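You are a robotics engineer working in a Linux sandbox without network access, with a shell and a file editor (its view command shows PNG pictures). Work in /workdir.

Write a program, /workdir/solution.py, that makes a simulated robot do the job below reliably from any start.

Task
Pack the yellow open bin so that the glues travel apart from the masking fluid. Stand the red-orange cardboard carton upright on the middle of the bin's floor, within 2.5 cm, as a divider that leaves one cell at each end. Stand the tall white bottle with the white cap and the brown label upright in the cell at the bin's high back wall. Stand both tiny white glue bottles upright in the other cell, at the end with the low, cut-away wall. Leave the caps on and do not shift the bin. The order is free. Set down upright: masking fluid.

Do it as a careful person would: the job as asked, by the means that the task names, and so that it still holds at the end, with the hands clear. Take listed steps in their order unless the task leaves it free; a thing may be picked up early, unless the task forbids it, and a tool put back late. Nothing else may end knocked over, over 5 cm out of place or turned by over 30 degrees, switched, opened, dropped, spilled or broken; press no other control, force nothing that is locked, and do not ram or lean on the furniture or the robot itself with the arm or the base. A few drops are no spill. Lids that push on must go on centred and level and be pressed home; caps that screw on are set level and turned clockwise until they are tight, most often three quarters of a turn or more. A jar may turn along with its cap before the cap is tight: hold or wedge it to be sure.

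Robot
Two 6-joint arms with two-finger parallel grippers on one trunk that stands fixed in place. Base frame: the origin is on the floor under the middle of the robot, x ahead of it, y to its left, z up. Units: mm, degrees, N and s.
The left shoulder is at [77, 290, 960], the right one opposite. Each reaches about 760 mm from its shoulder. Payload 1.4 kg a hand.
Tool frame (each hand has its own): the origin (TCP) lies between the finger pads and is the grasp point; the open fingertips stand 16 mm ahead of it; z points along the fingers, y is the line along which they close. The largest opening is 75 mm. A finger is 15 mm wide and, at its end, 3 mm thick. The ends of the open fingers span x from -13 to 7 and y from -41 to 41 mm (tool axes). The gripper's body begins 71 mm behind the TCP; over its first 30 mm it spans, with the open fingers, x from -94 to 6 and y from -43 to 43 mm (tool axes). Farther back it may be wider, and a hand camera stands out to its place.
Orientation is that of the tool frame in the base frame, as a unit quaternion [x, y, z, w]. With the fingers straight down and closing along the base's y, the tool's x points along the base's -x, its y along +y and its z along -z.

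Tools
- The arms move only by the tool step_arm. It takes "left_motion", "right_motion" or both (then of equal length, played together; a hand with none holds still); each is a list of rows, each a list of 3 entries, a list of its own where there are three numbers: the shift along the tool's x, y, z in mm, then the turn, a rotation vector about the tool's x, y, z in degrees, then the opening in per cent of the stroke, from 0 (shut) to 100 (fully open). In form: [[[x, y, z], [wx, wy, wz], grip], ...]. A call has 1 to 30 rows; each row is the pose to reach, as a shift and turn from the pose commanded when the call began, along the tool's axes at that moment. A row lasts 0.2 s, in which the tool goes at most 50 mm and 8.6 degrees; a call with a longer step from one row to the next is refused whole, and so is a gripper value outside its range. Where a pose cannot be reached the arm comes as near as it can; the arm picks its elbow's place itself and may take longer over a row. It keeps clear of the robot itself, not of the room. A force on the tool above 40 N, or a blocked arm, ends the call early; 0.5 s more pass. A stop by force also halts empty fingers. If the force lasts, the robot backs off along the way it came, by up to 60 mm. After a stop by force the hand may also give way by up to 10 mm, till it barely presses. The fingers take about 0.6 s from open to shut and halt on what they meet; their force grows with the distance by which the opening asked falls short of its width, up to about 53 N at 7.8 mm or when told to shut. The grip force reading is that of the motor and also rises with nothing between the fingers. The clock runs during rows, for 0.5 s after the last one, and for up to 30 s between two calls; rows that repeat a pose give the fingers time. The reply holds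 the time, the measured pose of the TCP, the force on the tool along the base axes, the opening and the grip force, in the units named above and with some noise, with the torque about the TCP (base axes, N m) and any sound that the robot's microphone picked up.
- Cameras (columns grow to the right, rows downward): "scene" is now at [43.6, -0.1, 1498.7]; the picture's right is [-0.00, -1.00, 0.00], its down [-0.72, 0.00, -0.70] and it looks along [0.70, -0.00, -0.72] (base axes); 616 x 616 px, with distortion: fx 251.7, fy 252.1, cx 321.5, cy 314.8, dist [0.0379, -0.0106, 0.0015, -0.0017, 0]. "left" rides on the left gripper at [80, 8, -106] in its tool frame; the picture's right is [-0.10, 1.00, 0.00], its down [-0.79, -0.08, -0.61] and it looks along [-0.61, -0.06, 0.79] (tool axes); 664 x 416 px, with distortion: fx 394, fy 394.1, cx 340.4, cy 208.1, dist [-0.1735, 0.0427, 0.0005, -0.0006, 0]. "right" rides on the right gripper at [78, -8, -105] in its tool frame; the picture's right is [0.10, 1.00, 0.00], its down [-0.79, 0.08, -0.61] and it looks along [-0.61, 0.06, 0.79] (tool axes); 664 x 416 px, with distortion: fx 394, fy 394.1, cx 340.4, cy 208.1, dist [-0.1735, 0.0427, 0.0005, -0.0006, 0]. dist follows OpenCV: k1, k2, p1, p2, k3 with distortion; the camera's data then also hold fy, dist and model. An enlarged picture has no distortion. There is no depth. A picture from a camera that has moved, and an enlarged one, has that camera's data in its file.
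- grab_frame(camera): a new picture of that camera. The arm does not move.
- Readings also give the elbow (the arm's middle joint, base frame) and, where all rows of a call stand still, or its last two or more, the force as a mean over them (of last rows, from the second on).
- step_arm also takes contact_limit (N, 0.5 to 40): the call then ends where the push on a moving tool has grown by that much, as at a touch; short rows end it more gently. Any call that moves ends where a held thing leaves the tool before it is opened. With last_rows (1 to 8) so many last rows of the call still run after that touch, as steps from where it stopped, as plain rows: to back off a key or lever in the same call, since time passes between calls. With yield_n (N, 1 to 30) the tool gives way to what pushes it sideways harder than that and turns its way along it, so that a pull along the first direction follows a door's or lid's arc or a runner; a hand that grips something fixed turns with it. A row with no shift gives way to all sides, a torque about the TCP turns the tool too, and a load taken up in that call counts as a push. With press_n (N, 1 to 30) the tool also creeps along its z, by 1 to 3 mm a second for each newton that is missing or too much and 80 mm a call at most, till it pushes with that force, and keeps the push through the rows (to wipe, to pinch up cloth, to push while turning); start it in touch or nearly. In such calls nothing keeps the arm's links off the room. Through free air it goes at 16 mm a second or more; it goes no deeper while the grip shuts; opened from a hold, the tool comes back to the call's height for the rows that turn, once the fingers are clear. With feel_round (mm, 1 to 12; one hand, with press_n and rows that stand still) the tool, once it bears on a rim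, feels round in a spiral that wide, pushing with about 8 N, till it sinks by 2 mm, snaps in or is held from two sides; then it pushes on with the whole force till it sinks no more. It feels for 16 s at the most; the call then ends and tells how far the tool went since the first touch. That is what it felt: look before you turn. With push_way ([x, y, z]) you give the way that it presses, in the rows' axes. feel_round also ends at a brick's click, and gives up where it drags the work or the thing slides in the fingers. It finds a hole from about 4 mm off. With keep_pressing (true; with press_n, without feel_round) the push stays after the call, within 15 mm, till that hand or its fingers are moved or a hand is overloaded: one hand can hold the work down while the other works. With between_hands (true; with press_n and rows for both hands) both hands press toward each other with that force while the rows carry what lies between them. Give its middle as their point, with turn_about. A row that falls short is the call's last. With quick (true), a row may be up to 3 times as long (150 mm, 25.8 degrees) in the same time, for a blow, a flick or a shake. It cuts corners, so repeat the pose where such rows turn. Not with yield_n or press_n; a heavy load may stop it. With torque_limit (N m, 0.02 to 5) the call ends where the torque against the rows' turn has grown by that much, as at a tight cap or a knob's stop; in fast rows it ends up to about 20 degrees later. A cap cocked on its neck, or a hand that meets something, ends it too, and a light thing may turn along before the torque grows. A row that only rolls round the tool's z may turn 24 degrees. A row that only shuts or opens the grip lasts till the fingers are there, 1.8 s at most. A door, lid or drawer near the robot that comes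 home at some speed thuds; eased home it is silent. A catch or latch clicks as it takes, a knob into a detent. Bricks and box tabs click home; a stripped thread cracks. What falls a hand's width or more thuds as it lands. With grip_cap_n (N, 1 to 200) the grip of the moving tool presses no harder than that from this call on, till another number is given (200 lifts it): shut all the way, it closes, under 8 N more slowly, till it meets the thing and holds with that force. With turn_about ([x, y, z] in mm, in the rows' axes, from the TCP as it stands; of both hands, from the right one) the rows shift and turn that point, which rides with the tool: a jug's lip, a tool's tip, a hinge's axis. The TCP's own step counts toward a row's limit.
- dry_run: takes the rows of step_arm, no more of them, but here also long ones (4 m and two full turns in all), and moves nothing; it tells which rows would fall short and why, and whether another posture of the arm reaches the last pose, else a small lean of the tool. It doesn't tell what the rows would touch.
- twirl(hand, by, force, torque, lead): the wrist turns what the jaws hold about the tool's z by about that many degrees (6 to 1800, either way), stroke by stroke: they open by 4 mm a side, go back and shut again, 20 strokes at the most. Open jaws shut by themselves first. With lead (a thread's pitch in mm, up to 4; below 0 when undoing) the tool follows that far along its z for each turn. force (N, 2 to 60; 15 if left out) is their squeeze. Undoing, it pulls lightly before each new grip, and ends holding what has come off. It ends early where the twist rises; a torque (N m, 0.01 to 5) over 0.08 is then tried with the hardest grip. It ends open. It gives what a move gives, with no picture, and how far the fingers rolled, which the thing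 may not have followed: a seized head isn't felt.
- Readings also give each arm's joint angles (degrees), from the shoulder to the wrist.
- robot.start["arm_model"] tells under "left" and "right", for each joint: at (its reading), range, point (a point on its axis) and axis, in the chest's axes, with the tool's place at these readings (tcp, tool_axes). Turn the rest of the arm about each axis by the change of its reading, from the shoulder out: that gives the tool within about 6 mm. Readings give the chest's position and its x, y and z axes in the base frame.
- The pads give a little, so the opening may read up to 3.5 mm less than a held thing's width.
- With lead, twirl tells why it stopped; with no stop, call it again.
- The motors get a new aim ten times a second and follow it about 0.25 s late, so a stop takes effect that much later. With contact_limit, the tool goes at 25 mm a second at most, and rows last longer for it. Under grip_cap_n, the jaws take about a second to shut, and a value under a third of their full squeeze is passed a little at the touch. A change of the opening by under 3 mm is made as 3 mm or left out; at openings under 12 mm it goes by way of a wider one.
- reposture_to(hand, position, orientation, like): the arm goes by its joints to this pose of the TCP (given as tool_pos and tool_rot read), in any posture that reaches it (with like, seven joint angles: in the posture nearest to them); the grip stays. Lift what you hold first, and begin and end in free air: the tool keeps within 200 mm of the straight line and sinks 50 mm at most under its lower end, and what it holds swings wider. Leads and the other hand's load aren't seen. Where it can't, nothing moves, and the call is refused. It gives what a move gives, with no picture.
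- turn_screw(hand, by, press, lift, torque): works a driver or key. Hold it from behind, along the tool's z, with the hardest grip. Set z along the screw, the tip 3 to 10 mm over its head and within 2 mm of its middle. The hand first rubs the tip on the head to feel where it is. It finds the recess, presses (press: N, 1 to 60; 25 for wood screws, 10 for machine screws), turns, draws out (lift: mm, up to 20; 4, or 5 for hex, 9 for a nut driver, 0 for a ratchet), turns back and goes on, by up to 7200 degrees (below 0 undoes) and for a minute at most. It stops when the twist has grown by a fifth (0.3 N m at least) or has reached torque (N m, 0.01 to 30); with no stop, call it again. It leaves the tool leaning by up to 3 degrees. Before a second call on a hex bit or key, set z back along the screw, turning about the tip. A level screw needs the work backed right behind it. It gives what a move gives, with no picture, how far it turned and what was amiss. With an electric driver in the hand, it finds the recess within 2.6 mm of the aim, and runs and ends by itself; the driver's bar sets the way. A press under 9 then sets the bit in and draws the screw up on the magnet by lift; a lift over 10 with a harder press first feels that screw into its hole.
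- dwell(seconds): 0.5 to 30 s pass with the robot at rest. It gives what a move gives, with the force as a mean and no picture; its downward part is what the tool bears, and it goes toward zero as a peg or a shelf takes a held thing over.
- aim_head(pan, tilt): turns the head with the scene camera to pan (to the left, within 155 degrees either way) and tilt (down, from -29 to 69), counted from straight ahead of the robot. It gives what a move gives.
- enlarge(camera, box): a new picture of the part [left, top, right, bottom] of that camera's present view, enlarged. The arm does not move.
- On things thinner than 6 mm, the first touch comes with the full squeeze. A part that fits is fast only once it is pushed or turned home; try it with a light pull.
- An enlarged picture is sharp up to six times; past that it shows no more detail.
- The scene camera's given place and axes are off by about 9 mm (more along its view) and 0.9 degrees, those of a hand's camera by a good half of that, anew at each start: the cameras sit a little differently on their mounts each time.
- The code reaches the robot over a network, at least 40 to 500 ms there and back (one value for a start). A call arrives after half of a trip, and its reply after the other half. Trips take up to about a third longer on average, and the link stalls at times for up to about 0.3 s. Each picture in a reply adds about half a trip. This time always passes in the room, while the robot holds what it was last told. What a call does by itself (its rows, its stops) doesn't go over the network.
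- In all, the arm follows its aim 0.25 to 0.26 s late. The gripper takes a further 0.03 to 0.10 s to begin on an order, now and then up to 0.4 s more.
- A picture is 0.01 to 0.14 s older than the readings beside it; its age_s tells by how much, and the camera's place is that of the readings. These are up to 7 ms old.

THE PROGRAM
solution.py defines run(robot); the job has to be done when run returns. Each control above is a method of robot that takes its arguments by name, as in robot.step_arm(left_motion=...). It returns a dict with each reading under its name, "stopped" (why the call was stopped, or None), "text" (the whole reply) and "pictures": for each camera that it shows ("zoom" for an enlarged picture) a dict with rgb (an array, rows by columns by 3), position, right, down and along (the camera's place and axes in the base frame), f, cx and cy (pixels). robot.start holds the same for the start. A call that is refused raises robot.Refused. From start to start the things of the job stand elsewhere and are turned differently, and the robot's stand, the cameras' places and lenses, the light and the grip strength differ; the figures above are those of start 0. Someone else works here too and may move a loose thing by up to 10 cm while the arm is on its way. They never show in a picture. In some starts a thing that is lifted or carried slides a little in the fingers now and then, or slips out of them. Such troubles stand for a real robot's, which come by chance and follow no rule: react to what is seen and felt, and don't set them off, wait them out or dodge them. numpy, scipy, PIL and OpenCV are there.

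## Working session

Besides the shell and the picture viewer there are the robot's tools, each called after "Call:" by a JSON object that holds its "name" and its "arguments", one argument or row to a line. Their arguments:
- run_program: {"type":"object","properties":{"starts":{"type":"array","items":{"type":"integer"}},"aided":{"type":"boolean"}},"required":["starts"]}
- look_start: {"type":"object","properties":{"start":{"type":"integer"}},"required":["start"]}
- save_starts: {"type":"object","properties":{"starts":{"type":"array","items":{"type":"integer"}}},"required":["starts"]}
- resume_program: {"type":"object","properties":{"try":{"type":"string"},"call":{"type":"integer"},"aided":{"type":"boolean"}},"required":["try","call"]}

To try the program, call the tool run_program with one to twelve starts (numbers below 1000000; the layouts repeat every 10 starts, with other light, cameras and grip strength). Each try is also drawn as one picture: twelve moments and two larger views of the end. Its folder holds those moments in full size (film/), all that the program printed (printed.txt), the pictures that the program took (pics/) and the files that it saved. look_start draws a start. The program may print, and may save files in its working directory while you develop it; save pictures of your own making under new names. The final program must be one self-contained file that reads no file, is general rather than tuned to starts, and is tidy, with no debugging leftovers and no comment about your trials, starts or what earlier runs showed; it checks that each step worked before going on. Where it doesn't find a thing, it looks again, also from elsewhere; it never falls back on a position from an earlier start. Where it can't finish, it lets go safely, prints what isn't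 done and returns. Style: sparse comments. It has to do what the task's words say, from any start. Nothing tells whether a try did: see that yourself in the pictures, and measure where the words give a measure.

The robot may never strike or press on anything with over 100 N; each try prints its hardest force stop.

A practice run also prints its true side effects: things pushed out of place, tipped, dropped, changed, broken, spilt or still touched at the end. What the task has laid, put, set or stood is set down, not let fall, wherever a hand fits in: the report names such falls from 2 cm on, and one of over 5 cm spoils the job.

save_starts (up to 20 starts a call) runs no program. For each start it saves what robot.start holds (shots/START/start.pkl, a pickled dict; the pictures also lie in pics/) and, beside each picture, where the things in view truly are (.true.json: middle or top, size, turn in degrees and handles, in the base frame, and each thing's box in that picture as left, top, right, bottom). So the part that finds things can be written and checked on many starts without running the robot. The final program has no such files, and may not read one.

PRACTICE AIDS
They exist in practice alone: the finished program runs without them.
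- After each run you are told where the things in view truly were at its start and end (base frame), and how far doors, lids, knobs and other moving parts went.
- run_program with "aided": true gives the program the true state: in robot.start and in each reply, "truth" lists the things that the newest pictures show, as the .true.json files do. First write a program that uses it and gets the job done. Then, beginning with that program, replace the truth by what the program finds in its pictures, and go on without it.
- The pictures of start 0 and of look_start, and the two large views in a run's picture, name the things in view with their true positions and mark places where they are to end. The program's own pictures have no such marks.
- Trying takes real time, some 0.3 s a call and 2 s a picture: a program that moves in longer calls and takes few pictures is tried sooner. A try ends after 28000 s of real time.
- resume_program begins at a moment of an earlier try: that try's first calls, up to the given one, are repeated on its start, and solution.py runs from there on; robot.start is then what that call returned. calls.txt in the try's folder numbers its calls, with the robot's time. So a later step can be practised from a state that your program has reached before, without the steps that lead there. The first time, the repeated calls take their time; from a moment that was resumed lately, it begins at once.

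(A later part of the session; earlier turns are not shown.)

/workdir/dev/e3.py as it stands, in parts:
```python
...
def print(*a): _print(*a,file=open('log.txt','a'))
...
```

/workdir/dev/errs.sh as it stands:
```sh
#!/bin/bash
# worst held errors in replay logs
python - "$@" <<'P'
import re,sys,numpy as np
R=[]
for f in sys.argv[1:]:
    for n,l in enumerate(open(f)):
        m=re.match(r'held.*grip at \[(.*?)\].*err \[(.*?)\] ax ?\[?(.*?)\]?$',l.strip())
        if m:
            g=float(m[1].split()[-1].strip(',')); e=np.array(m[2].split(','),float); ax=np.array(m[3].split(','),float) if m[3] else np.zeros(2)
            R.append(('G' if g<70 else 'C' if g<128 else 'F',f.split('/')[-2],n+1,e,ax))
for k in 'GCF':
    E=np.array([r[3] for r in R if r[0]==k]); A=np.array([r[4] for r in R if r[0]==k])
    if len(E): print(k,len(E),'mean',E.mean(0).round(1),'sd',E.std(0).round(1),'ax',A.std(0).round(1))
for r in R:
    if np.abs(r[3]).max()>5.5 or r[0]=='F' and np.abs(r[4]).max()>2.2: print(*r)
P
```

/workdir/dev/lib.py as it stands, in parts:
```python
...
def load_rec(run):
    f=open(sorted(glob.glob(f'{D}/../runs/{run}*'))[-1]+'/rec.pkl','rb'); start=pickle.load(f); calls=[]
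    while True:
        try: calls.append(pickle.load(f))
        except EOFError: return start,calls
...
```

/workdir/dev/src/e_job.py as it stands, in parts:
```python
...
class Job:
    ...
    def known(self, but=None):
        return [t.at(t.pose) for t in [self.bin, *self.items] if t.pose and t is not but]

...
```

Call:
{"name": "run_program", "arguments": {
  "starts": [12,13,14,15,16,17,18,19],
  "aided": true
}}

```text
start 12: the program ran to its end; ended at 276 s after 154 calls; force stops 0; side effects: none; picture: runs/012_start12/film.png
truly, at the start (base frame, mm): putty carton middle [403.0, -349.0, 802.0], turned -119.0 degrees; parts bin top [390.0, -50.0, 744.0], turned 180.0 degrees; masking fluid bottle middle [516.0, -155.0, 842.0], turned -90.0 degrees; glue bottle middle [358.0, 124.0, 762.0], turned -90.0 degrees; glue bottle middle [384.0, 184.0, 762.0], turned -90.0 degrees; lid middle [358.0, 124.0, 784.0], turned -90.0 degrees; lid middle [384.0, 184.0, 784.0], turned -90.0 degrees; lid middle [516.0, -155.0, 930.0], turned -90.0 degrees; parts bin middle [390.0, -50.0, 802.0], turned 180.0 degrees; cool button middle [473.0, 94.0, 770.0], slid to -0.0 (shut 0.0, open 3.0); preheat button middle [476.0, 118.0, 770.0], slid to -0.0 (shut 0.0, open 3.0); print button middle [478.0, 142.0, 770.0], slid to -0.0 (shut 0.0, open 3.0); printer power switch middle [485.0, 56.0, 765.0], turned to 12.0 degrees (shut -12.0, open 12.0); hex driver middle [435.0, 264.0, 750.0], turned 54.0 degrees; print head middle [597.0, 181.0, 1011.0], slid to -0.0 (shut -90.0, open 30.0); pleated test print middle [638.0, 162.0, 913.0], turned -89.0 degrees
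truly, at the end (base frame, mm): putty carton middle [391.0, -45.0, 806.0], turned -90.0 degrees; parts bin top [390.0, -50.0, 744.0], turned 180.0 degrees; masking fluid bottle middle [393.0, -113.0, 846.0], turned -32.0 degrees; glue bottle middle [375.0, 38.0, 766.0], turned 172.0 degrees; glue bottle middle [398.0, 14.0, 766.0], turned -172.0 degrees; truck body shell middle [450.0, 567.0, 892.0], turned -90.0 degrees; left rear truck wheel middle [354.0, 419.0, 793.0], turned to 0.0 degrees (shut 0.0, open 360.0); battery pack middle [428.0, 560.0, 834.0], turned -90.0 degrees; lid middle [393.0, -113.0, 934.0], turned -32.0 degrees; truck power switch middle [507.0, 538.0, 837.0], turned to -12.0 degrees (shut -12.0, open 12.0); long nose pliers middle [376.0, 483.0, 744.0], turned -90.0 degrees; model truck middle [450.0, 591.0, 834.0], turned -90.0 degrees; right rear truck wheel middle [546.0, 419.0, 793.0], turned to 0.0 degrees (shut 0.0, open 360.0); print head middle [597.0, 181.0, 1011.0], slid to -0.0 (shut -90.0, open 30.0); fine paint brush middle [492.0, 436.0, 743.0], turned -120.0 degrees; hex driver middle [435.0, 264.0, 750.0], turned 54.0 degrees
truly, parts that move: cool button slides from 0 (shut) to 3 (open) mm: -0 at the start, -0 to -0 on the way, -0 at the end; preheat button slides from 0 (shut) to 3 (open) mm: -0 at the start, -0 to -0 on the way, -0 at the end; print button slides from 0 (shut) to 3 (open) mm: -0 at the start, -0 to -0 on the way, -0 at the end; printer power switch turns from -12 (shut) to 12 (open) degrees: 12 at the start, 12 to 12 on the way, 12 at the end; print head slides from -90 (shut) to 30 (open) mm: -0 at the start, -0 to -0 on the way, -0 at the end; left rear truck wheel turns from 0 (shut) to 360 (open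) degrees: 0 at the start, 0 to 0 on the way, 0 at the end; drill trigger slides from 0 (shut) to 8 (open) mm: -0 at the start, -0 to -0 on the way, -0 at the end; long nose pliers handle turns from -4 (shut) to 24 (open) degrees: 0 at the start, 0 to 0 on the way, 0 at the end
the bin is packed

start 13: the program ran to its end; ended at 223 s after 168 calls; force stops 0; side effects: none; picture: runs/012_start13/film.png
truly, at the start (base frame, mm): putty carton middle [496.0, -180.0, 802.0], turned 17.0 degrees; parts bin top [432.0, 76.0, 744.0], turned -180.0 degrees; masking fluid bottle middle [566.0, -55.0, 842.0], turned -90.0 degrees; glue bottle middle [408.0, 224.0, 762.0], turned -90.0 degrees; glue bottle middle [434.0, 284.0, 762.0], turned -90.0 degrees; lid middle [408.0, 224.0, 784.0], turned -90.0 degrees; parts bin middle [432.0, 76.0, 802.0], turned -180.0 degrees; lid middle [434.0, 284.0, 784.0], turned -90.0 degrees; cool button middle [523.0, 194.0, 770.0], slid to -0.0 (shut 0.0, open 3.0); preheat button middle [526.0, 218.0, 770.0], slid to -0.0 (shut 0.0, open 3.0); print button middle [528.0, 242.0, 770.0], slid to -0.0 (shut 0.0, open 3.0); hex driver middle [485.0, 364.0, 750.0], turned 54.0 degrees; lid middle [566.0, -55.0, 930.0], turned -90.0 degrees; print head middle [647.0, 281.0, 1011.0], slid to -0.0 (shut -90.0, open 30.0); needle file middle [571.0, 58.0, 745.0], turned 96.0 degrees; left rear truck wheel middle [404.0, 519.0, 793.0], turned to 0.0 degrees (shut 0.0, open 360.0)
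truly, at the end (base frame, mm): putty carton middle [432.0, 82.0, 806.0], turned 2.0 degrees; masking fluid bottle middle [437.0, 14.0, 846.0], turned -29.0 degrees; glue bottle middle [417.0, 164.0, 766.0], turned 91.0 degrees; glue bottle middle [443.0, 133.0, 766.0], turned -171.0 degrees; left rear truck wheel middle [404.0, 519.0, 793.0], turned to 0.0 degrees (shut 0.0, open 360.0); truck body shell middle [500.0, 667.0, 892.0], turned -90.0 degrees; print head middle [647.0, 281.0, 1011.0], slid to -0.0 (shut -90.0, open 30.0); hex driver middle [485.0, 364.0, 750.0], turned 54.0 degrees; battery pack middle [478.0, 660.0, 834.0], turned -90.0 degrees; long nose pliers middle [426.0, 583.0, 744.0], turned -90.0 degrees; lid middle [417.0, 164.0, 788.0], turned 91.0 degrees; truck power switch middle [556.0, 638.0, 837.0], turned to -12.0 degrees (shut -12.0, open 12.0); light bar switch middle [562.0, 404.0, 765.0], turned to 12.0 degrees (shut -12.0, open 12.0); printer gantry middle [707.0, 342.0, 1022.0], slid to -0.0 (shut -158.0, open 60.0); filament tube middle [706.0, 296.0, 1077.0]
truly, parts that move: cool button slides from 0 (shut) to 3 (open) mm: -0 at the start, -0 to -0 on the way, -0 at the end; preheat button slides from 0 (shut) to 3 (open) mm: -0 at the start, -0 to -0 on the way, -0 at the end; print button slides from 0 (shut) to 3 (open) mm: -0 at the start, -0 to -0 on the way, -0 at the end; print head slides from -90 (shut) to 30 (open) mm: -0 at the start, -0 to -0 on the way, -0 at the end; left rear truck wheel turns from 0 (shut) to 360 (open) degrees: 0 at the start, 0 to 0 on the way, 0 at the end; long nose pliers handle turns from -4 (shut) to 24 (open) degrees: 0 at the start, 0 to 0 on the way, 0 at the end; printer gantry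 slides from -158 (shut) to 60 (open) mm: -0 at the start, -0 to -0 on the way, -0 at the end; truck power switch turns from -12 (shut) to 12 (open) degrees: -12 at the start, -12 to -12 on the way, -12 at the end
the bin is packed

start 14: the program ran to its end; ended at 216 s after 146 calls; force stops 0; side effects: none; picture: runs/012_start14/film.png
truly, at the start (base frame, mm): putty carton middle [517.0, -239.0, 802.0], turned -105.0 degrees; parts bin top [440.0, 0.0, 744.0], turned 180.0 degrees; masking fluid bottle middle [559.0, -123.0, 842.0], turned -2.0 degrees; glue bottle middle [408.0, 174.0, 762.0], turned -90.0 degrees; glue bottle middle [434.0, 234.0, 762.0], turned -90.0 degrees; lid middle [408.0, 174.0, 784.0], turned -90.0 degrees; lid middle [434.0, 234.0, 784.0], turned -90.0 degrees; parts bin middle [440.0, 0.0, 802.0], turned 180.0 degrees; cool button middle [523.0, 144.0, 770.0], slid to -0.0 (shut 0.0, open 3.0); preheat button middle [526.0, 168.0, 770.0], slid to -0.0 (shut 0.0, open 3.0); print button middle [528.0, 192.0, 770.0], slid to -0.0 (shut 0.0, open 3.0); hex driver middle [485.0, 314.0, 750.0], turned 54.0 degrees; lid middle [559.0, -123.0, 930.0], turned -2.0 degrees; needle file middle [571.0, 8.0, 745.0], turned 96.0 degrees; pleated test print middle [688.0, 212.0, 913.0], turned -89.0 degrees; light bar switch middle [562.0, 354.0, 765.0], turned to 12.0 degrees (shut -12.0, open 12.0)
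truly, at the end (base frame, mm): putty carton middle [439.0, 5.0, 806.0], turned -90.0 degrees; masking fluid bottle middle [443.0, -63.0, 846.0], turned 49.0 degrees; glue bottle middle [428.0, 88.0, 766.0], turned 172.0 degrees; glue bottle middle [454.0, 58.0, 766.0], turned -172.0 degrees; left rear truck wheel middle [404.0, 469.0, 793.0], turned to 0.0 degrees (shut 0.0, open 360.0); truck body shell middle [500.0, 617.0, 892.0], turned -90.0 degrees; battery pack middle [478.0, 610.0, 834.0], turned -90.0 degrees; hex driver middle [485.0, 314.0, 750.0], turned 54.0 degrees; truck power switch middle [557.0, 588.0, 837.0], turned to -12.0 degrees (shut -12.0, open 12.0); print head middle [647.0, 231.0, 1011.0], slid to -0.0 (shut -90.0, open 30.0); lid middle [443.0, -63.0, 934.0], turned 49.0 degrees; model truck middle [500.0, 641.0, 834.0], turned -90.0 degrees; light bar switch middle [562.0, 354.0, 765.0], turned to 12.0 degrees (shut -12.0, open 12.0)
truly, parts that move: cool button slides from 0 (shut) to 3 (open) mm: -0 at the start, -0 to -0 on the way, -0 at the end; preheat button slides from 0 (shut) to 3 (open) mm: -0 at the start, -0 to -0 on the way, -0 at the end; print button slides from 0 (shut) to 3 (open) mm: -0 at the start, -0 to -0 on the way, -0 at the end; light bar switch turns from -12 (shut) to 12 (open) degrees: 12 at the start, 12 to 12 on the way, 12 at the end; left rear truck wheel turns from 0 (shut) to 360 (open) degrees: 0 at the start, 0 to 0 on the way, 0 at the end; long nose pliers handle turns from -4 (shut) to 24 (open) degrees: 0 at the start, 0 to 0 on the way, 0 at the end; right rear truck wheel turns from 0 (shut) to 360 (open) degrees: 0 at the start, 0 to 0 on the way, 0 at the end; truck power switch turns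 from -12 (shut) to 12 (open) degrees: -12 at the start, -12 to -12 on the way, -12 at the end
the bin is packed

start 15: the program ran to its end; ended at 263 s after 165 calls; force stops 0; side effects: none; picture: runs/012_start15/film.png
truly, at the start (base frame, mm): putty carton middle [489.0, -226.0, 802.0], turned -1.0 degrees; parts bin top [476.0, -4.0, 744.0], turned -178.0 degrees; masking fluid bottle middle [606.0, -214.0, 842.0], turned 156.0 degrees; glue bottle middle [458.0, 174.0, 762.0], turned -90.0 degrees; glue bottle middle [484.0, 234.0, 762.0], turned -90.0 degrees; lid middle [458.0, 174.0, 784.0], turned -90.0 degrees; lid middle [484.0, 234.0, 784.0], turned -90.0 degrees; hex driver middle [535.0, 314.0, 750.0], turned 54.0 degrees; preheat button middle [576.0, 168.0, 770.0], slid to -0.0 (shut 0.0, open 3.0); print button middle [578.0, 192.0, 770.0], slid to -0.0 (shut 0.0, open 3.0); cool button middle [573.0, 144.0, 770.0], slid to -0.0 (shut 0.0, open 3.0); parts bin middle [476.0, -4.0, 802.0], turned -178.0 degrees; printer power switch middle [585.0, 106.0, 765.0], turned to 12.0 degrees (shut -12.0, open 12.0); left rear truck wheel middle [454.0, 469.0, 793.0], turned to 0.0 degrees (shut 0.0, open 360.0); print head middle [697.0, 231.0, 1011.0], slid to -0.0 (shut -90.0, open 30.0); pleated test print middle [738.0, 212.0, 913.0], turned -89.0 degrees
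truly, at the end (base frame, mm): putty carton middle [476.0, 2.0, 806.0], turned 3.0 degrees; masking fluid bottle middle [481.0, -68.0, 846.0], turned -135.0 degrees; glue bottle middle [460.0, 81.0, 766.0], turned 172.0 degrees; glue bottle middle [485.0, 50.0, 766.0], turned -172.0 degrees; left rear truck wheel middle [454.0, 469.0, 793.0], turned to 0.0 degrees (shut 0.0, open 360.0); truck body shell middle [550.0, 617.0, 892.0], turned -90.0 degrees; battery pack middle [528.0, 610.0, 834.0], turned -90.0 degrees; long nose pliers middle [476.0, 533.0, 744.0], turned -90.0 degrees; lid middle [481.0, -68.0, 934.0], turned -135.0 degrees; hex driver middle [534.0, 313.0, 750.0], turned 54.0 degrees
truly, parts that move: preheat button slides from 0 (shut) to 3 (open) mm: -0 at the start, -0 to -0 on the way, -0 at the end; print button slides from 0 (shut) to 3 (open) mm: -0 at the start, -0 to -0 on the way, -0 at the end; cool button slides from 0 (shut) to 3 (open) mm: -0 at the start, -0 to -0 on the way, -0 at the end; printer power switch turns from -12 (shut) to 12 (open) degrees: 12 at the start, 12 to 12 on the way, 12 at the end; left rear truck wheel turns from 0 (shut) to 360 (open) degrees: 0 at the start, 0 to 0 on the way, 0 at the end; print head slides from -90 (shut) to 30 (open) mm: -0 at the start, -0 to -0 on the way, -0 at the end; printer gantry slides from -158 (shut) to 60 (open) mm: -0 at the start, -0 to -0 on the way, -0 at the end; print bed slides from -30 (shut) to 110 (open) mm: 0 at the start, 0 to 0 on the way, 0 at the end
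the bin is packed

start 16: the program ran to its end; ended at 333 s after 188 calls; force stops 0; side effects: none; picture: runs/012_start16/film.png
truly, at the start (base frame, mm): putty carton middle [459.0, -228.0, 802.0], turned -4.0 degrees; parts bin top [440.0, 50.0, 744.0], turned 180.0 degrees; masking fluid bottle middle [532.0, -123.0, 842.0], turned 176.0 degrees; glue bottle middle [408.0, 224.0, 762.0], turned -90.0 degrees; glue bottle middle [434.0, 284.0, 762.0], turned -90.0 degrees; lid middle [408.0, 224.0, 784.0], turned -90.0 degrees; lid middle [532.0, -123.0, 930.0], turned 176.0 degrees; lid middle [434.0, 284.0, 784.0], turned -90.0 degrees; parts bin middle [440.0, 50.0, 802.0], turned 180.0 degrees; cool button middle [523.0, 194.0, 770.0], slid to -0.0 (shut 0.0, open 3.0); preheat button middle [526.0, 218.0, 770.0], slid to -0.0 (shut 0.0, open 3.0); print button middle [528.0, 242.0, 770.0], slid to -0.0 (shut 0.0, open 3.0); hex driver middle [485.0, 364.0, 750.0], turned 54.0 degrees; print head middle [647.0, 281.0, 1011.0], slid to -0.0 (shut -90.0, open 30.0); left rear truck wheel middle [404.0, 519.0, 793.0], turned to 0.0 degrees (shut 0.0, open 360.0); cordless drill middle [675.0, -101.0, 870.0], turned -123.0 degrees
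truly, at the end (base frame, mm): putty carton middle [436.0, 54.0, 806.0], turned 0.0 degrees; masking fluid bottle middle [441.0, -14.0, 846.0], turned -108.0 degrees; glue bottle middle [426.0, 135.0, 766.0], turned 169.0 degrees; glue bottle middle [446.0, 107.0, 766.0], turned -172.0 degrees; left rear truck wheel middle [404.0, 519.0, 793.0], turned to 0.0 degrees (shut 0.0, open 360.0); print head middle [647.0, 281.0, 1011.0], slid to -0.0 (shut -90.0, open 30.0); truck body shell middle [500.0, 667.0, 892.0], turned -90.0 degrees; hex driver middle [485.0, 364.0, 750.0], turned 54.0 degrees; long nose pliers middle [426.0, 583.0, 744.0], turned -90.0 degrees; battery pack middle [478.0, 660.0, 834.0], turned -90.0 degrees; printer gantry middle [707.0, 342.0, 1022.0], slid to -0.0 (shut -158.0, open 60.0); filament tube middle [706.0, 296.0, 1077.0]; lid middle [426.0, 135.0, 788.0], turned 169.0 degrees; light bar switch middle [562.0, 404.0, 765.0], turned to 12.0 degrees (shut -12.0, open 12.0); head cable middle [708.0, 283.0, 1080.0]; truck power switch middle [557.0, 638.0, 837.0], turned to -12.0 degrees (shut -12.0, open 12.0)
truly, parts that move: cool button slides from 0 (shut) to 3 (open) mm: -0 at the start, -0 to -0 on the way, -0 at the end; preheat button slides from 0 (shut) to 3 (open) mm: -0 at the start, -0 to -0 on the way, -0 at the end; print button slides from 0 (shut) to 3 (open) mm: -0 at the start, -0 to -0 on the way, -0 at the end; print head slides from -90 (shut) to 30 (open) mm: -0 at the start, -0 to -0 on the way, -0 at the end; left rear truck wheel turns from 0 (shut) to 360 (open) degrees: 0 at the start, 0 to 0 on the way, 0 at the end; long nose pliers handle turns from -4 (shut) to 24 (open) degrees: 0 at the start, 0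 to 0 on the way, 0 at the end; light bar switch turns from -12 (shut) to 12 (open) degrees: 12 at the start, 12 to 12 on the way, 12 at the end; printer gantry slides from -158 (shut) to 60 (open) mm: -0 at the start, -0 to -0 on the way, -0 at the end
the masking fluid is not in the fingers
the bin is packed

start 17: the program ran to its end; ended at 245 s after 154 calls; force stops 0; side effects: none; picture: runs/012_start17/film.png
truly, at the start (base frame, mm): putty carton middle [470.0, -345.0, 802.0], turned 110.0 degrees; parts bin top [440.0, -50.0, 744.0], turned 180.0 degrees; masking fluid bottle middle [550.0, -215.0, 842.0], turned 95.0 degrees; glue bottle middle [408.0, 124.0, 762.0], turned -90.0 degrees; glue bottle middle [434.0, 184.0, 762.0], turned -90.0 degrees; lid middle [408.0, 124.0, 784.0], turned -90.0 degrees; lid middle [550.0, -215.0, 930.0], turned 95.0 degrees; parts bin middle [440.0, -50.0, 802.0], turned 180.0 degrees; lid middle [434.0, 184.0, 784.0], turned -90.0 degrees; cool button middle [523.0, 94.0, 770.0], slid to -0.0 (shut 0.0, open 3.0); preheat button middle [526.0, 118.0, 770.0], slid to -0.0 (shut 0.0, open 3.0); print button middle [528.0, 142.0, 770.0], slid to -0.0 (shut 0.0, open 3.0); hex driver middle [485.0, 264.0, 750.0], turned 54.0 degrees; cordless drill middle [675.0, -201.0, 870.0], turned -123.0 degrees; drill trigger middle [687.0, -183.0, 888.0], slid to -0.0 (shut 0.0, open 8.0); print head middle [647.0, 181.0, 1011.0], slid to -0.0 (shut -90.0, open 30.0)
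truly, at the end (base frame, mm): putty carton middle [439.0, -44.0, 806.0], turned 90.0 degrees; masking fluid bottle middle [444.0, -111.0, 846.0], turned 172.0 degrees; glue bottle middle [427.0, 37.0, 766.0], turned 172.0 degrees; glue bottle middle [448.0, 4.0, 766.0], turned -171.0 degrees; left rear truck wheel middle [404.0, 419.0, 793.0], turned to 0.0 degrees (shut 0.0, open 360.0); truck body shell middle [500.0, 567.0, 892.0], turned -90.0 degrees; battery pack middle [478.0, 560.0, 834.0], turned -90.0 degrees; lid middle [444.0, -111.0, 934.0], turned 172.0 degrees; long nose pliers middle [426.0, 483.0, 744.0], turned -90.0 degrees; truck power switch middle [557.0, 538.0, 837.0], turned to -12.0 degrees (shut -12.0, open 12.0); model truck middle [500.0, 591.0, 834.0], turned -90.0 degrees; hex driver middle [485.0, 264.0, 750.0], turned 54.0 degrees
truly, parts that move: cool button slides from 0 (shut) to 3 (open) mm: -0 at the start, -0 to -0 on the way, -0 at the end; preheat button slides from 0 (shut) to 3 (open) mm: -0 at the start, -0 to -0 on the way, -0 at the end; print button slides from 0 (shut) to 3 (open) mm: -0 at the start, -0 to -0 on the way, -0 at the end; drill trigger slides from 0 (shut) to 8 (open) mm: -0 at the start, -0 to -0 on the way, -0 at the end; print head slides from -90 (shut) to 30 (open) mm: -0 at the start, -0 to -0 on the way, -0 at the end; left rear truck wheel turns from 0 (shut) to 360 (open) degrees: 0 at the start, 0 to 0 on the way, 0 at the end; drill chuck turns from 0 (shut) to 360 (open) degrees: -0 at the start, -0 to -0 on the way, -0 at the end; long nose pliers handle turns from -4 (shut) to 24 (open) degrees: 0 at the start, 0 to 0 on the way, 0 at the end
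the bin is packed

start 18: the program ran to its end; ended at 222 s after 162 calls; force stops 0; side effects: none; picture: runs/012_start18/film.png
truly, at the start (base frame, mm): putty carton middle [491.0, -291.0, 802.0], turned -70.0 degrees; parts bin top [440.0, 0.0, 744.0], turned 180.0 degrees; masking fluid bottle middle [566.0, -161.0, 842.0], turned 2.0 degrees; glue bottle middle [408.0, 174.0, 762.0], turned -90.0 degrees; glue bottle middle [434.0, 234.0, 762.0], turned -90.0 degrees; lid middle [408.0, 174.0, 784.0], turned -90.0 degrees; lid middle [434.0, 234.0, 784.0], turned -90.0 degrees; parts bin middle [440.0, 0.0, 802.0], turned 180.0 degrees; cool button middle [523.0, 144.0, 770.0], slid to -0.0 (shut 0.0, open 3.0); preheat button middle [526.0, 168.0, 770.0], slid to -0.0 (shut 0.0, open 3.0); print button middle [528.0, 192.0, 770.0], slid to -0.0 (shut 0.0, open 3.0); hex driver middle [485.0, 314.0, 750.0], turned 54.0 degrees; print head middle [647.0, 231.0, 1011.0], slid to -0.0 (shut -90.0, open 30.0); lid middle [566.0, -161.0, 930.0], turned 2.0 degrees; light bar switch middle [562.0, 354.0, 765.0], turned to 12.0 degrees (shut -12.0, open 12.0); left rear truck wheel middle [404.0, 469.0, 793.0], turned to 0.0 degrees (shut 0.0, open 360.0)
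truly, at the end (base frame, mm): putty carton middle [441.0, 11.0, 806.0], turned -87.0 degrees; masking fluid bottle middle [444.0, -50.0, 846.0], turned 68.0 degrees; glue bottle middle [426.0, 88.0, 766.0], turned 172.0 degrees; glue bottle middle [447.0, 58.0, 766.0], turned -172.0 degrees; left rear truck wheel middle [404.0, 469.0, 793.0], turned to 0.0 degrees (shut 0.0, open 360.0); truck body shell middle [500.0, 617.0, 892.0], turned -90.0 degrees; battery pack middle [478.0, 610.0, 834.0], turned -90.0 degrees; long nose pliers middle [426.0, 533.0, 744.0], turned -90.0 degrees; truck power switch middle [557.0, 588.0, 837.0], turned to -12.0 degrees (shut -12.0, open 12.0); print head middle [647.0, 231.0, 1011.0], slid to -0.0 (shut -90.0, open 30.0); lid middle [444.0, -50.0, 934.0], turned 68.0 degrees; hex driver middle [485.0, 314.0, 750.0], turned 54.0 degrees; model truck middle [500.0, 641.0, 834.0], turned -90.0 degrees; right rear truck wheel middle [596.0, 469.0, 793.0], turned to 0.0 degrees (shut 0.0, open 360.0); light bar switch middle [562.0, 354.0, 765.0], turned to 12.0 degrees (shut -12.0, open 12.0); printer gantry middle [707.0, 292.0, 1022.0], slid to -0.0 (shut -158.0, open 60.0)
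truly, parts that move: cool button slides from 0 (shut) to 3 (open) mm: -0 at the start, -0 to -0 on the way, -0 at the end; preheat button slides from 0 (shut) to 3 (open) mm: -0 at the start, -0 to -0 on the way, -0 at the end; print button slides from 0 (shut) to 3 (open) mm: -0 at the start, -0 to -0 on the way, -0 at the end; print head slides from -90 (shut) to 30 (open) mm: -0 at the start, -0 to -0 on the way, -0 at the end; light bar switch turns from -12 (shut) to 12 (open) degrees: 12 at the start, 12 to 12 on the way, 12 at the end; left rear truck wheel turns from 0 (shut) to 360 (open) degrees: 0 at the start, 0 to 0 on the way, 0 at the end; long nose pliers handle turns from -4 (shut) to 24 (open) degrees: 0 at the start, 0 to 0 on the way, 0 at the end; right rear truck wheel turns from 0 (shut) to 360 (open) degrees: 0 at the start, 0 to 0 on the way, 0 at the end
the bin is packed

start 19: the program ran to its end; ended at 269 s after 151 calls; force stops 0; side effects: none; picture: runs/012_start19/film.png
truly, at the start (base frame, mm): putty carton middle [432.0, -231.0, 802.0], turned 8.0 degrees; parts bin top [397.0, 45.0, 744.0], turned -176.0 degrees; masking fluid bottle middle [487.0, -156.0, 842.0], turned -89.0 degrees; glue bottle middle [358.0, 224.0, 762.0], turned -90.0 degrees; glue bottle middle [384.0, 284.0, 762.0], turned -90.0 degrees; lid middle [358.0, 224.0, 784.0], turned -90.0 degrees; parts bin middle [397.0, 45.0, 802.0], turned -176.0 degrees; lid middle [384.0, 284.0, 784.0], turned -90.0 degrees; cool button middle [473.0, 194.0, 770.0], slid to -0.0 (shut 0.0, open 3.0); print button middle [478.0, 242.0, 770.0], slid to -0.0 (shut 0.0, open 3.0); lid middle [487.0, -156.0, 930.0], turned -89.0 degrees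; hex driver middle [435.0, 364.0, 750.0], turned 54.0 degrees; pleated test print middle [638.0, 262.0, 913.0], turned -89.0 degrees; print bed middle [630.0, 266.0, 826.0], slid to 0.0 (shut -30.0, open 110.0); printer gantry middle [657.0, 342.0, 1022.0], slid to -0.0 (shut -158.0, open 60.0); drill chuck middle [678.0, -18.0, 927.0], turned to -0.0 degrees (shut 0.0, open 360.0)
truly, at the end (base frame, mm): putty carton middle [396.0, 53.0, 806.0], turned 4.0 degrees; masking fluid bottle middle [405.0, -16.0, 846.0], turned -20.0 degrees; glue bottle middle [375.0, 133.0, 766.0], turned 172.0 degrees; glue bottle middle [400.0, 104.0, 766.0], turned -165.0 degrees; left rear truck wheel middle [354.0, 519.0, 793.0], turned to 0.0 degrees (shut 0.0, open 360.0); truck body shell middle [450.0, 667.0, 892.0], turned -90.0 degrees; print head middle [597.0, 281.0, 1011.0], slid to -0.0 (shut -90.0, open 30.0); battery pack middle [428.0, 660.0, 834.0], turned -90.0 degrees; hex driver middle [435.0, 364.0, 750.0], turned 54.0 degrees; truck power switch middle [507.0, 638.0, 837.0], turned to -12.0 degrees (shut -12.0, open 12.0); printer gantry middle [657.0, 342.0, 1022.0], slid to -0.0 (shut -158.0, open 60.0); filament tube middle [656.0, 296.0, 1077.0]; light bar switch middle [512.0, 404.0, 765.0], turned to 12.0 degrees (shut -12.0, open 12.0); right rear truck wheel middle [546.0, 519.0, 793.0], turned to 0.0 degrees (shut 0.0, open 360.0); head cable middle [658.0, 283.0, 1080.0]; model truck middle [450.0, 691.0, 834.0], turned -90.0 degrees
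truly, parts that move: cool button slides from 0 (shut) to 3 (open) mm: -0 at the start, -0 to -0 on the way, -0 at the end; print button slides from 0 (shut) to 3 (open) mm: -0 at the start, -0 to -0 on the way, -0 at the end; print bed slides from -30 (shut) to 110 (open) mm: 0 at the start, 0 to 0 on the way, 0 at the end; printer gantry slides from -158 (shut) to 60 (open) mm: -0 at the start, -0 to -0 on the way, -0 at the end; drill chuck turns from 0 (shut) to 360 (open) degrees: -0 at the start, -0 to -0 on the way, -0 at the end; left rear truck wheel turns from 0 (shut) to 360 (open) degrees: 0 at the start, 0 to 0 on the way, 0 at the end; light bar switch turns from -12 (shut) to 12 (open) degrees: 12 at the start, 12 to 12 on the way, 12 at the end; right rear truck wheel turns from 0 (shut) to 360 (open) degrees: 0 at the start, 0 to 0 on the way, 0 at the end
the bin is packed
```

```bash
cd /workdir/dev; python slides.py 012_start1{2,3,4,5,6,7,8,9} 2>&1 | cut -c1-200; ./errs.sh ../runs/012_start*/log.txt; grep -H -e TROUBLE -e 'still there' -e '^cpu' ../runs/012_start*/log.txt | cut -c8-
```

```text
012_start12 24 glue bottle rows 22 shift(world) [ 5. -3. -1.] tool [-4.  5.  0.] tilt 0 7 foot 102.0 w 18.6
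012_start12 96 putty carton rows 13 shift(world) [-2.  9. -2.] tool [ 3.  9. -0.] tilt 0 0 foot 173.0 w 58.5
012_start12 131 masking fluid bottle rows 12 shift(world) [ 1.  5. -8.] tool [ 5. -2.  8.] tilt 1 2 foot 172.0 w 55.2
012_start13 25 glue bottle rows 26 shift(world) [ 3. -7. -3.] tool [-7. -2.  3.] tilt 1 5 foot 99.0 w 18.6
012_start13 28 glue bottle rows 3 shift(world) [-0. -1.  0.] tool [-1. -0. -0.] tilt 5 0 foot 99.0 w 18.6
012_start13 61 glue bottle rows 20 shift(world) [ 2. -7.  1.] tool [-7.  1. -0.] tilt 1 2 foot 93.0 w 18.6
012_start13 106 putty carton rows 1 shift(world) [ 3. -1. -8.] tool [ 3. -1.  8.] tilt 1 2 foot 62.0 w 58.5
012_start14 26 glue bottle rows 22 shift(world) [-5. 13. -2.] tool [13. -5. -1.] tilt 0 2 foot 96.0 w 18.6
012_start14 52 glue bottle rows 21 shift(world) [-1. 11. -1.] tool [11. -0. -1.] tilt 0 1 foot 92.0 w 18.6
012_start15 97 putty carton rows 11 shift(world) [ 4. -7.  1.] tool [-3. -7.  2.] tilt 0 0 foot 178.0 w 58.7
012_start15 141 masking fluid bottle rows 14 shift(world) [-3. -5.  6.] tool [-3.  1. -8.] tilt 1 2 foot 176.0 w 55.3
012_start16 97 putty carton rows 13 shift(world) [ 4. -5. -2.] tool [-1. -5.  4.] tilt 1 1 foot 182.0 w 58.6
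012_start16 136 stopped in row 4 (right hand): the held thing left the tool; the commanded pose is now the z 966.0
012_start16 136 masking fluid bottle rows 4 shift(world) [-14.  -4. -85.] tool [86.  2. 10.] tilt 0 0 foot 0.0 w 0.3
012_start16 163 masking fluid bottle rows 15 shift(world) [-5. -6.  3.] tool [-0.  4. -8.] tilt 1 2 foot 176.0 w 54.5
012_start17 26 glue bottle rows 22 shift(world) [ 3. -6. -1.] tool [-6.  3.  1.] tilt 1 2 foot 97.0 w 18.7
012_start17 56 glue bottle rows 20 shift(world) [ 3. -4. -3.] tool [-4.  3.  4.] tilt 0 2 foot 94.0 w 18.7
012_start17 89 putty carton rows 13 shift(world) [ 0.  9. -1.] tool [-1.  9.  0.] tilt 1 2 foot 171.0 w 58.5
012_start17 131 masking fluid bottle rows 15 shift(world) [-1.  3. -5.] tool [4. 2. 5.] tilt 0 2 foot 177.0 w 55.0
012_start19 25 glue bottle rows 22 shift(world) [ 3. -9. -2.] tool [-9.  2.  2.] tilt 1 1 foot 95.0 w 18.5
012_start19 55 glue bottle rows 19 shift(world) [ 2. -5. -2.] tool [-5.  2.  2.] tilt 0 2 foot 93.0 w 18.5
012_start19 89 putty carton rows 13 shift(world) [ 3. -5. -5.] tool [ 3. -5.  5.] tilt 1 1 foot 170.0 w 58.6
012_start19 126 masking fluid bottle rows 14 shift(world) [-6. -4.  3.] tool [-1.  5. -6.] tilt 2 1 foot 176.0 w 54.4
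G 76 mean [0.6 0.7 1.9] sd [1.2 1.  2.2] ax [2.3 1.7]
C 47 mean [ 1.3  2.5 -0.3] sd [1.4 1.5 1.2] ax [0. 0.]
F 51 mean [ 0.2  0.6 -1.4] sd [1.6 1.2 1.6] ax [0.8 0.5]
G 012_start12 49 [0.5 2.  8.5] [ 2.1 -6.6]
G 012_start12 59 [1.  1.4 7.7] [ 1.8 -6.9]
G 012_start12 67 [ 0.4 -0.1  6.2] [-8.7 -0.8]
G 012_start12 76 [-0.3  0.1  5.6] [-7.5 -2.3]
G 012_start12 84 [0.9 0.1 6.8] [-8.4 -3. ]
G 012_start13 51 [-2.6  0.6  9.3] [ 6.6 -0. ]
G 012_start13 61 [-3.   0.7  9.3] [6.1 0. ]
F 012_start18 368 [5.9 0.8 0.5] [-3.9  1.7]
F 012_start18 377 [ 7.  -0.4 -0.6] [-4.2  2.4]
/012_start12/log.txt:cpu 59.91
/012_start13/log.txt:cpu 60.22
/012_start14/log.txt:cpu 55.72
/012_start15/log.txt:cpu 53.67
/012_start16/log.txt:TROUBLE the masking fluid is not in the fingers
/012_start16/log.txt:cpu 63.84
/012_start17/log.txt:cpu 59.09
/012_start18/log.txt:cpu 65.96
/012_start19/log.txt:cpu 57.25
```

```bash
cd /workdir/dev; cat > moves.py <<'P'
from lib import *
# any change of a resting thing's true place that the hand did not make
for run in sys.argv[1:]:
    st,calls=load_rec(run); known={}; held=False
    def things(o):
        T=o.get('truth') or []; T=T.get('things',[]) if isinstance(T,dict) else T
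        return [t for t in T if 'centre' in t]
    for t in things(st): known.setdefault(t['name'],[]).append(np.array(t['centre']))
    seen=set()
    for i,(n,kw,o) in enumerate(calls):
        if n=='step_arm':
            side='left' if 'left_motion' in kw else 'right'
            if 'grip_cap_n' in kw: held=True
            elif kw[side+'_motion'][-1][2]>0 and held: held=False; fresh=True; known['_rel']=[np.array(o[side+'_tool_pos'])]
            tool=np.array(o[side+'_tool_pos'])
        for t in things(o):
            k=t['name']; c=np.array(t['centre'])
            if k=='lid': continue
            if k not in known or (k=='glue bottle' and len(known[k])<2): known.setdefault(k,[]).append(c); continue
            d=min(np.linalg.norm(c-p) for p in known[k])
            if d>2.5:
                mine=k in('putty carton','masking fluid bottle','glue bottle') and (held and np.linalg.norm((c-tool)[:2])<45 or '_rel' in known and np.linalg.norm((c-known['_rel'][0])[:2])<30)
                if not mine: print(run,i,k,'moved',round(d,1),'to',c,'tilt',t.get('tilt'),'tool',tool.round())
                known[k].append(c)
P
python moves.py $(ls ../runs | grep -e 011_ -e 012_)
```

```text
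011_start11 3 fine paint brush moved 35.4 to [542. 436. 743.] tilt 0 tool [ 281. -419. 1097.]
011_start11 34 fine paint brush moved 29.7 to [552. 408. 743.] tilt 0 tool [ 281.  430. 1100.]
011_start3 159 putty carton moved 77.5 to [480.  23. 806.] tilt 0 tool [553. -52. 927.]
011_start3 159 glue bottle moved 40.3 to [485.  72. 766.] tilt 0 tool [553. -52. 927.]
011_start3 159 parts bin moved 78.7 to [483.  16. 802.] tilt 0 tool [553. -52. 927.]
011_start3 160 putty carton moved 11.4 to [491.  20. 806.] tilt 0 tool [566. -49. 891.]
011_start3 160 glue bottle moved 7.3 to [492.  70. 766.] tilt 0 tool [566. -49. 891.]
011_start3 160 parts bin moved 11.4 to [494.  13. 802.] tilt 0 tool [566. -49. 891.]
011_start4 1 fine paint brush moved 29.7 to [552. 458. 743.] tilt 0 tool [ 280.  421. 1097.]
011_start4 8 fine paint brush moved 35.4 to [517. 511. 743.] tilt 0 tool [ 279. -423. 1102.]
011_start4 144 putty carton moved 3.6 to [438.  11. 806.] tilt 0 tool [442. -60. 882.]
011_start7 3 fine paint brush moved 35.4 to [542. 436. 743.] tilt 0 tool [ 281. -420. 1098.]
011_start8 59 fine paint brush moved 63.5 to [552. 458. 743.] tilt 0 tool [434. 236. 778.]
012_start12 3 fine paint brush moved 35.4 to [492. 436. 743.] tilt 0 tool [ 279. -420. 1096.]
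012_start12 49 fine paint brush moved 29.7 to [502. 408. 743.] tilt 0 tool [382. 189. 778.]
012_start14 8 fine paint brush moved 35.4 to [517. 511. 743.] tilt 0 tool [ 280. -420. 1101.]
012_start14 46 fine paint brush moved 29.7 to [552. 458. 743.] tilt 0 tool [436. 230. 780.]
012_start17 3 fine paint brush moved 35.4 to [542. 436. 743.] tilt 0 tool [ 281. -421. 1100.]
012_start17 50 fine paint brush moved 29.7 to [552. 408. 743.] tilt 0 tool [434. 187. 779.]
012_start18 48 fine paint brush moved 63.5 to [552. 458. 743.] tilt 0 tool [430. 236. 830.]
012_start18 154 putty carton moved 3.2 to [441.  11. 806.] tilt 0 tool [444. -59. 884.]
012_start19 49 fine paint brush moved 63.5 to [502. 508. 743.] tilt 0 tool [383. 285. 778.]
```

```bash
cd /workdir/dev; sed -n '8,92p' ../runs/012_start12/log.txt | cut -c1-210 | grep -v -e '^option' -e '^search'
```

```text
PIC 1
PIC 2
PIC 3
left 13 to [ 227.8   30.3 1029.3] miss [ 0.8 -2.  -0.7  0.2 -0.1  0. ] F [-3.   5.7 -4. ] w 44.1 None 30.4
mount [ 0.1  0.3 -1.4] [0.63]
look [ 6.5 -7.  -0.4  0.  -1.1 -2.6] [85. 76. 78. 94.  0.] [249 192 191 160   0] [1.3 0.6 0.9 0.1 0.3 0.1] 0 435
PIC 4
left 6 to [ 325.4  116.6 1031.2] miss [-1.9 -0.8  1.3 -0.5  0.3 -0.2] F [ 2.8 -4.2  3.6] w 44.1 None 34.3
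left 6 to [355.4 118.6 912.5] miss [ 3.2  1.2  0.   0.4 -0.4  0.2] F [-4.3  2.  -1.1] w 44.1 None 36.5
mount [-0.2, 0.12, -0.75] [0.62, 0.62]
look [-0.2 -1.2  1.2 -0.1  0.2 -0.1] [81. 71. 65.  0. 83.] [ 67 190 190   0  26] [0.71, 0.49, 0.57, 0.17, 0.32, 0.1] 0 208
sight [0.04, -0.17, 0.0] 0.7 [1.0]
PIC 5
left 4 to [361.5 118.6 832.2] miss [ 2.1  0.4  1.5 -0.1 -0.1  0. ] F [-0.7 -0.4  1.1] w 44.1 None 39.9
mount [-0.28, 0.06, -0.6] [0.62, 0.62, 0.66]
look [-0.31, -0.54, 0.22, 0.12, -0.19, -0.02] [51. 73. 68.  0.  0.] [ 73 189 191   0   0] [0.3, 0.19, 0.3, 0.13, 0.24, 0.11] 0 178
look [-0.43, -0.64, 0.22, 0.2, -0.3, -0.02] [53. 73. 68.  0.  0.] [ 74 189 191   0   0] [0.32, 0.2, 0.31, 0.14, 0.26, 0.11] 0.1 180
look [-0.59, -0.7, 0.24, 0.25, -0.43, -0.03] [53. 72. 68.  0.  0.] [ 74 189 191   0   0] [0.35, 0.21, 0.31, 0.15, 0.29, 0.11] 1 180
sight [0.01, 0.03, 0.0] 0.73 [1.0]
PIC 6
left 5 to [364.8 119.8 782.1] miss [ 1.3  1.  -0.8  0.1 -0.1 -0. ] F [0.1, -0.4, 0.9] w 44.1 None 44.7
mount [-0.39, 0.02, -0.37] [0.61, 0.61, 0.67, 0.7]
look [0.5, 0.36, -0.25, 0.25, 0.15, -0.0] [52. 64. 71.  0.  0.] [ 47 187  82   0   0] [0.21, 0.09, 0.26, 0.13, 0.22, 0.11] 0 117
look [0.57, 0.3, -0.26, 0.41, 0.31, 0.04] [57. 65. 70.  0.  0.] [ 47 187  83   0   0] [0.22, 0.09, 0.26, 0.15, 0.27, 0.11] 0.1 120
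sight [-0.06, 0.11, 0.0] 0.66 [1.0]
PIC 7
left 2 to [364.2 119.  781.4] miss [-0.81, -0.98, -0.48, -0.11, 0.3, -0.12] F [-4.6  3.4  1.2] w 18.6 None 48.4
left 4 to [364.5 120.4 815.2] miss [ 0.3  1.5 -1.1  0.1  0.1  0.2] F [-0.5 -0.6 -3.7] w 18.6 None 50.0
look [-0.04, -0.24, -0.66, 0.06, -0.13, 0.04] [66. 70.  0.  0.] [ 75 191   0   0] [0.38, 0.38, 0.34, 0.23, 0.3, 0.14] 0 111
  before TRUE mid [175.0, 33.0, 55.0] tilt 0 err [0.4, 0.1, 0.5] ax [0.1, 0.1]
   slide 0 [0.7, 0.42, -0.88, -0.49, 0.71, 0.04] 0.64 [110] 40 None
   slide 8 [-0.3 -0.8 -8.1  2.  -6.7 -0.1] 0.65 [122] 44 None
   slide 24 [  0.1  -0.5 -12.6   1.7  -9.5  -0.2] 0.59 [133] 38 None
PIC 8
held [367.7 120.8 764.6] 6.9 grip at [ 2.   0.7 49.4] TRUE mid [175.0, 33.0, 55.0] tilt 0 err [0.5, 2.0, 8.5] ax [2.1, -6.6]
goal [85. 12.  4.] -89.73
route 0.0 [[368.0, 121.0, 835.0], [384.0, 96.0, 835.0], [385.0, 31.0, 835.0]]
left 5 to [364.2 119.5 883.2] miss [0.37, -0.5, -0.88, -0.05, -0.1, -0.1] F [ 1.9 -0.8 -2.4] w 18.6 None 53.6
look [0.03, 0.39, 0.36, -0.21, -0.12, 0.31] [89. 66.  0. 44.] [121 189   0   7] [0.57, 0.54, 0.46, 0.19, 0.28, 0.14] 0 149
  before TRUE mid [175.0, 32.0, 124.0] tilt 0 err [0.8, 1.7, 7.7] ax [1.8, -6.9]
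   slide 0 [-0.24, -0.18, -0.04, 0.05, -0.06, -0.24] 0.63 [124] 44 None
   slide 8 [-1.7  0.2 -2.6 -0.3 -3.5 -0.5] 0.62 [135] 46 None
   slide 24 [  8.6   2.1 -24.5   1.3  -9.6  -0.1] 0.54 [153] 37 None
PIC 9
held [368.2 120.3 834.4] 7.19 grip at [ 2.3  0.8 49.4] TRUE mid [175.0, 32.0, 124.0] tilt 0 err [1.0, 1.4, 7.7] ax [1.8, -6.9]
left 22 to [386.3  29.1 885.9] miss [ 0.9  0.6  1.8 -0.3  0.3 -0. ] F [-5.7  6.4 -1.8] w 18.6 None 61.8
look [ 2.4  0.3 -0.3 -0.6 -0.5 -0.3] [94.  0.  0. 89.] [256   0   0  50] [0.29, 0.2, 0.29, 0.12, 0.21, 0.08] 0 199
  before TRUE mid [86.0, 9.0, 125.0] tilt 7 err [0.7, -0.2, 7.1] ax [-8.7, -0.2]
   slide 0 [-0.2, 0.26, 0.83, 0.04, -0.6, 0.11] 0.62 [119] 41 None
   slide 8 [ 0.8  0.9 -0.5 -1.7  0.7 -0.2] 0.57 [127] 36 None
   slide 24 [  1.1  -3.6 -21.6  -8.1   0.2   0. ] 0.51 [147] 32 None
PIC 10
held [387.7  30.9 836.8] 1.23 grip at [ 2.5  1.  48.5] TRUE mid [86.0, 9.0, 125.0] tilt 7 err [0.4, -0.1, 6.2] ax [-8.7, -0.8]
left 1 to [387.1  28.3 887.9] miss [ 1.5  0.   2.9 -0.2 -0.2  0.2] F [-4.4  3.8 -1. ] w 18.6 None 64.7
left 1 to [385.8  27.1 886.5] miss [ 0.2 -1.1  1.5 -0.1 -0.2  0.1] F [ 5.1 -3.3  0.6] w 18.6 None 65.8
look [0.18, -0.34, -0.31, -0.16, -0.1, 0.02] [94.  0.  0. 84.] [254   0   0  49] [0.26, 0.18, 0.28, 0.1, 0.18, 0.07] 0 198
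  before TRUE mid [85.0, 14.0, 124.0] tilt 8 err [-0.1, 0.1, 5.9] ax [-7.4, -2.4]
   slide 0 [0.12, 0.18, 0.31, -0.03, 0.17, 0.12] 0.64 [119] 44 None
   slide 8 [ 0.9 -0.1 -3.6 -2.1  1.1 -0.1] 0.59 [132] 40 None
   slide 24 [  1.2  -6.7 -27.9  -7.6   1.2  -0.1] 0.55 [155] 37 None
PIC 11
held [382.6  30.9 836.4] 0.22 grip at [ 2.7  0.9 48.2] TRUE mid [85.0, 14.0, 124.0] tilt 8 err [-0.3, 0.1, 5.6] ax [-7.5, -2.3]
left 6 to [386.   26.  809.2] miss [ 0.5 -2.1  3.3 -0.3 -0.3  0.1] F [0.0, 0.4, 0.5] w 18.6 None 69.8
look [-0.83, 0.85, -0.26, 0.07, 0.09, 0.11] [92.  0.  0.  0.] [204   0   0   0] [0.25, 0.09, 0.2, 0.1, 0.19, 0.15] 0 131
  before TRUE mid [84.0, 13.0, 49.0] tilt 7 err [0.3, -0.1, 6.5] ax [-8.0, -2.7]
   slide 0 [0.14, -0.41, -0.28, -0.44, -0.23, 0.03] 0.62 [116] 40 None
   slide 8 [  0.7  -3.1 -10.4  -5.9  -0.1   0.1] 0.56 [132] 37 None
   slide 24 [  0.4  -4.7 -13.1  -5.4  -0.6   0.2] 0.55 [126] 32 None
PIC 12
held [383.8  28.5 760.2] 0.77 grip at [ 2.3  0.8 48.5] TRUE mid [84.0, 13.0, 49.0] tilt 7 err [0.9, 0.1, 6.8] ax [-8.4, -3.0]
left 7 to [384.7  28.7 788.3] miss [-0.69, 0.21, -0.82, -0.04, 0.2, -0.06] F [-1.4  0.9  1.9] w 18.6 None 73.8
touch [-0.9  0.2 -4.2] 0.25 TRUE mid [85.0, 14.0, 29.0] tilt 8 err [-0.3, 1.2, 7.2] ax [-7.8, 0.2]
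left 2 to [384.4  28.3 788.6] miss [-0.3, -0.3, 0.3, 0.0, 0.0, -0.08] F [-1.9  1.6 -0.8] w 18.6 None 75.1
down [383.4  30.6 740.1] 0.26 TRUE mid [85.0, 14.0, 29.0] tilt 8 err [0.0, 0.9, 6.9] ax [-7.8, 0.2]
left 2 to [384.3  28.  788.7] miss [-0.1, -0.3, 0.1, 0.0, 0.0, 0.0] F [-0.7  1.8 -0.6] w 33.6 None 76.4
exit 1.0 [  0.    0.   70.  -10.   -0.    0.3]
left 4 to [385.1  26.3 833.7] miss [-0.6  0.4 -2.5  0.2  0.1 -0.4] F [-1.7  2.1 -2.7] w 33.6 None 78.2
left 4 to [384.6  25.4 907.4] miss [-1.1 -0.5  1.2 -0.   0.  -0.2] F [-0.1 -0.4 -2.9] w 33.6 None 79.9
```

```bash
cd /workdir/dev; python sh2.py 416 012_start12:7,8,9 012_start12:10,12 012_start13:8 2>&1 | tail -1; cat sh2.py sh.py
```

```text
AttributeError: 'NoneType' object has no attribute 'shape'
import sys,cv2,numpy as np
h=int(sys.argv[1]); rows=[]
for a in sys.argv[2:]:
    r,ns=a.split(':'); ims=[cv2.imread(f'/tmp/rp_{r}/dbg_{int(i):03d}.jpg') for i in ns.split(',')]
    rows.append(np.hstack([cv2.resize(i,(int(i.shape[1]*h/i.shape[0]),h),interpolation=cv2.INTER_AREA) for i in ims]))
W=max(r.shape[1] for r in rows)
cv2.imwrite('/workdir/dev/m0.png',np.vstack([cv2.copyMakeBorder(r,0,0,0,W-r.shape[1],0) for r in rows]))
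import sys,glob,cv2,numpy as np
d=sorted(glob.glob(f'/workdir/runs/{sys.argv[1]}*'))[-1]
ns=[]
for a in sys.argv[2].split(','):
    lo,_,hi=a.partition('-'); ns+=range(int(lo),int(hi or lo)+1)
w=int(sys.argv[3]) if len(sys.argv)>3 else 400; n=int(sys.argv[4]) if len(sys.argv)>4 else 4
ims=[cv2.imread(f'{d}/dbg_{i:03d}.jpg') for i in ns]; ims=[i for i in ims if i is not None]
h=min(int(w*416/664) if any(i.shape[1]==664 for i in ims) else w,w)
ims=[cv2.resize(i,(int(i.shape[1]*h/i.shape[0]),h),interpolation=cv2.INTER_AREA) for i in ims]
ims=[cv2.copyMakeBorder(i,0,0,0,max(0,w-i.shape[1]),0)[:,:w] for i in ims]
while len(ims)%n: ims.append(ims[0]*0)
cv2.imwrite('/workdir/dev/m0.png',np.vstack([np.hstack(ims[i:i+n]) for i in range(0,len(ims),n)]))
```

View /workdir/dev/m0.png

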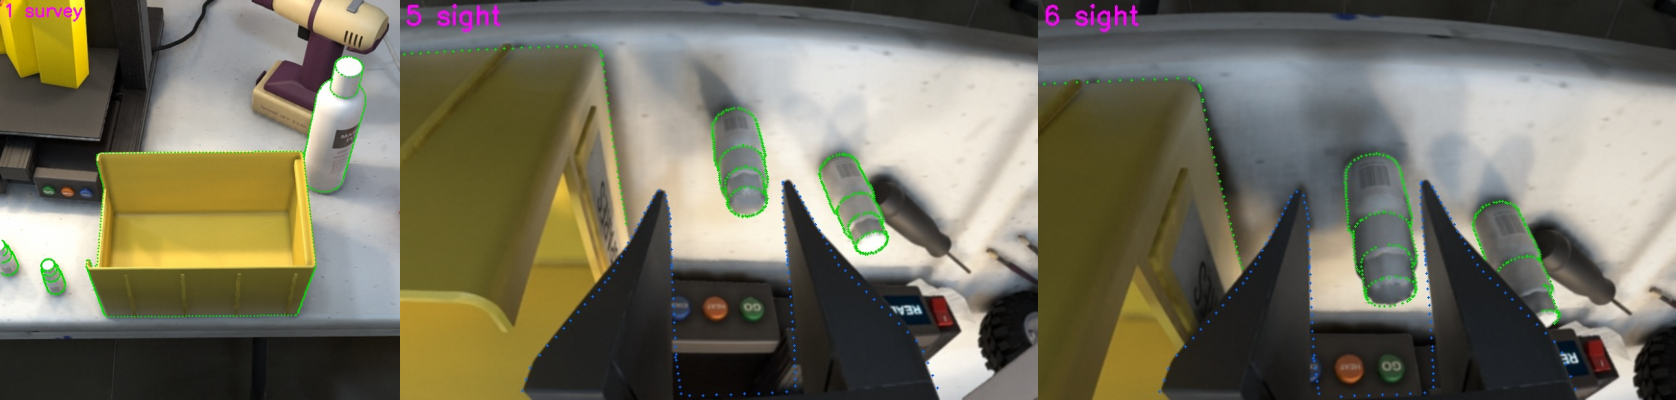

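```bash
cd /workdir/dev; python - <<'P'
import cv2,numpy as np
L=[('012_start12',[7,8,10,12]),('012_start13',[7,8,9,10])]
rows=[]
for r,ns in L:
    rows.append(np.hstack([cv2.resize(cv2.imread(f'../runs/{r}/dbg_{i:03d}.jpg')[120:416,230:470],None,fx=1.7,fy=1.7,interpolation=cv2.INTER_CUBIC) for i in ns]))
cv2.imwrite('m0.png',np.vstack(rows))
P
```

```text
(no output)
```

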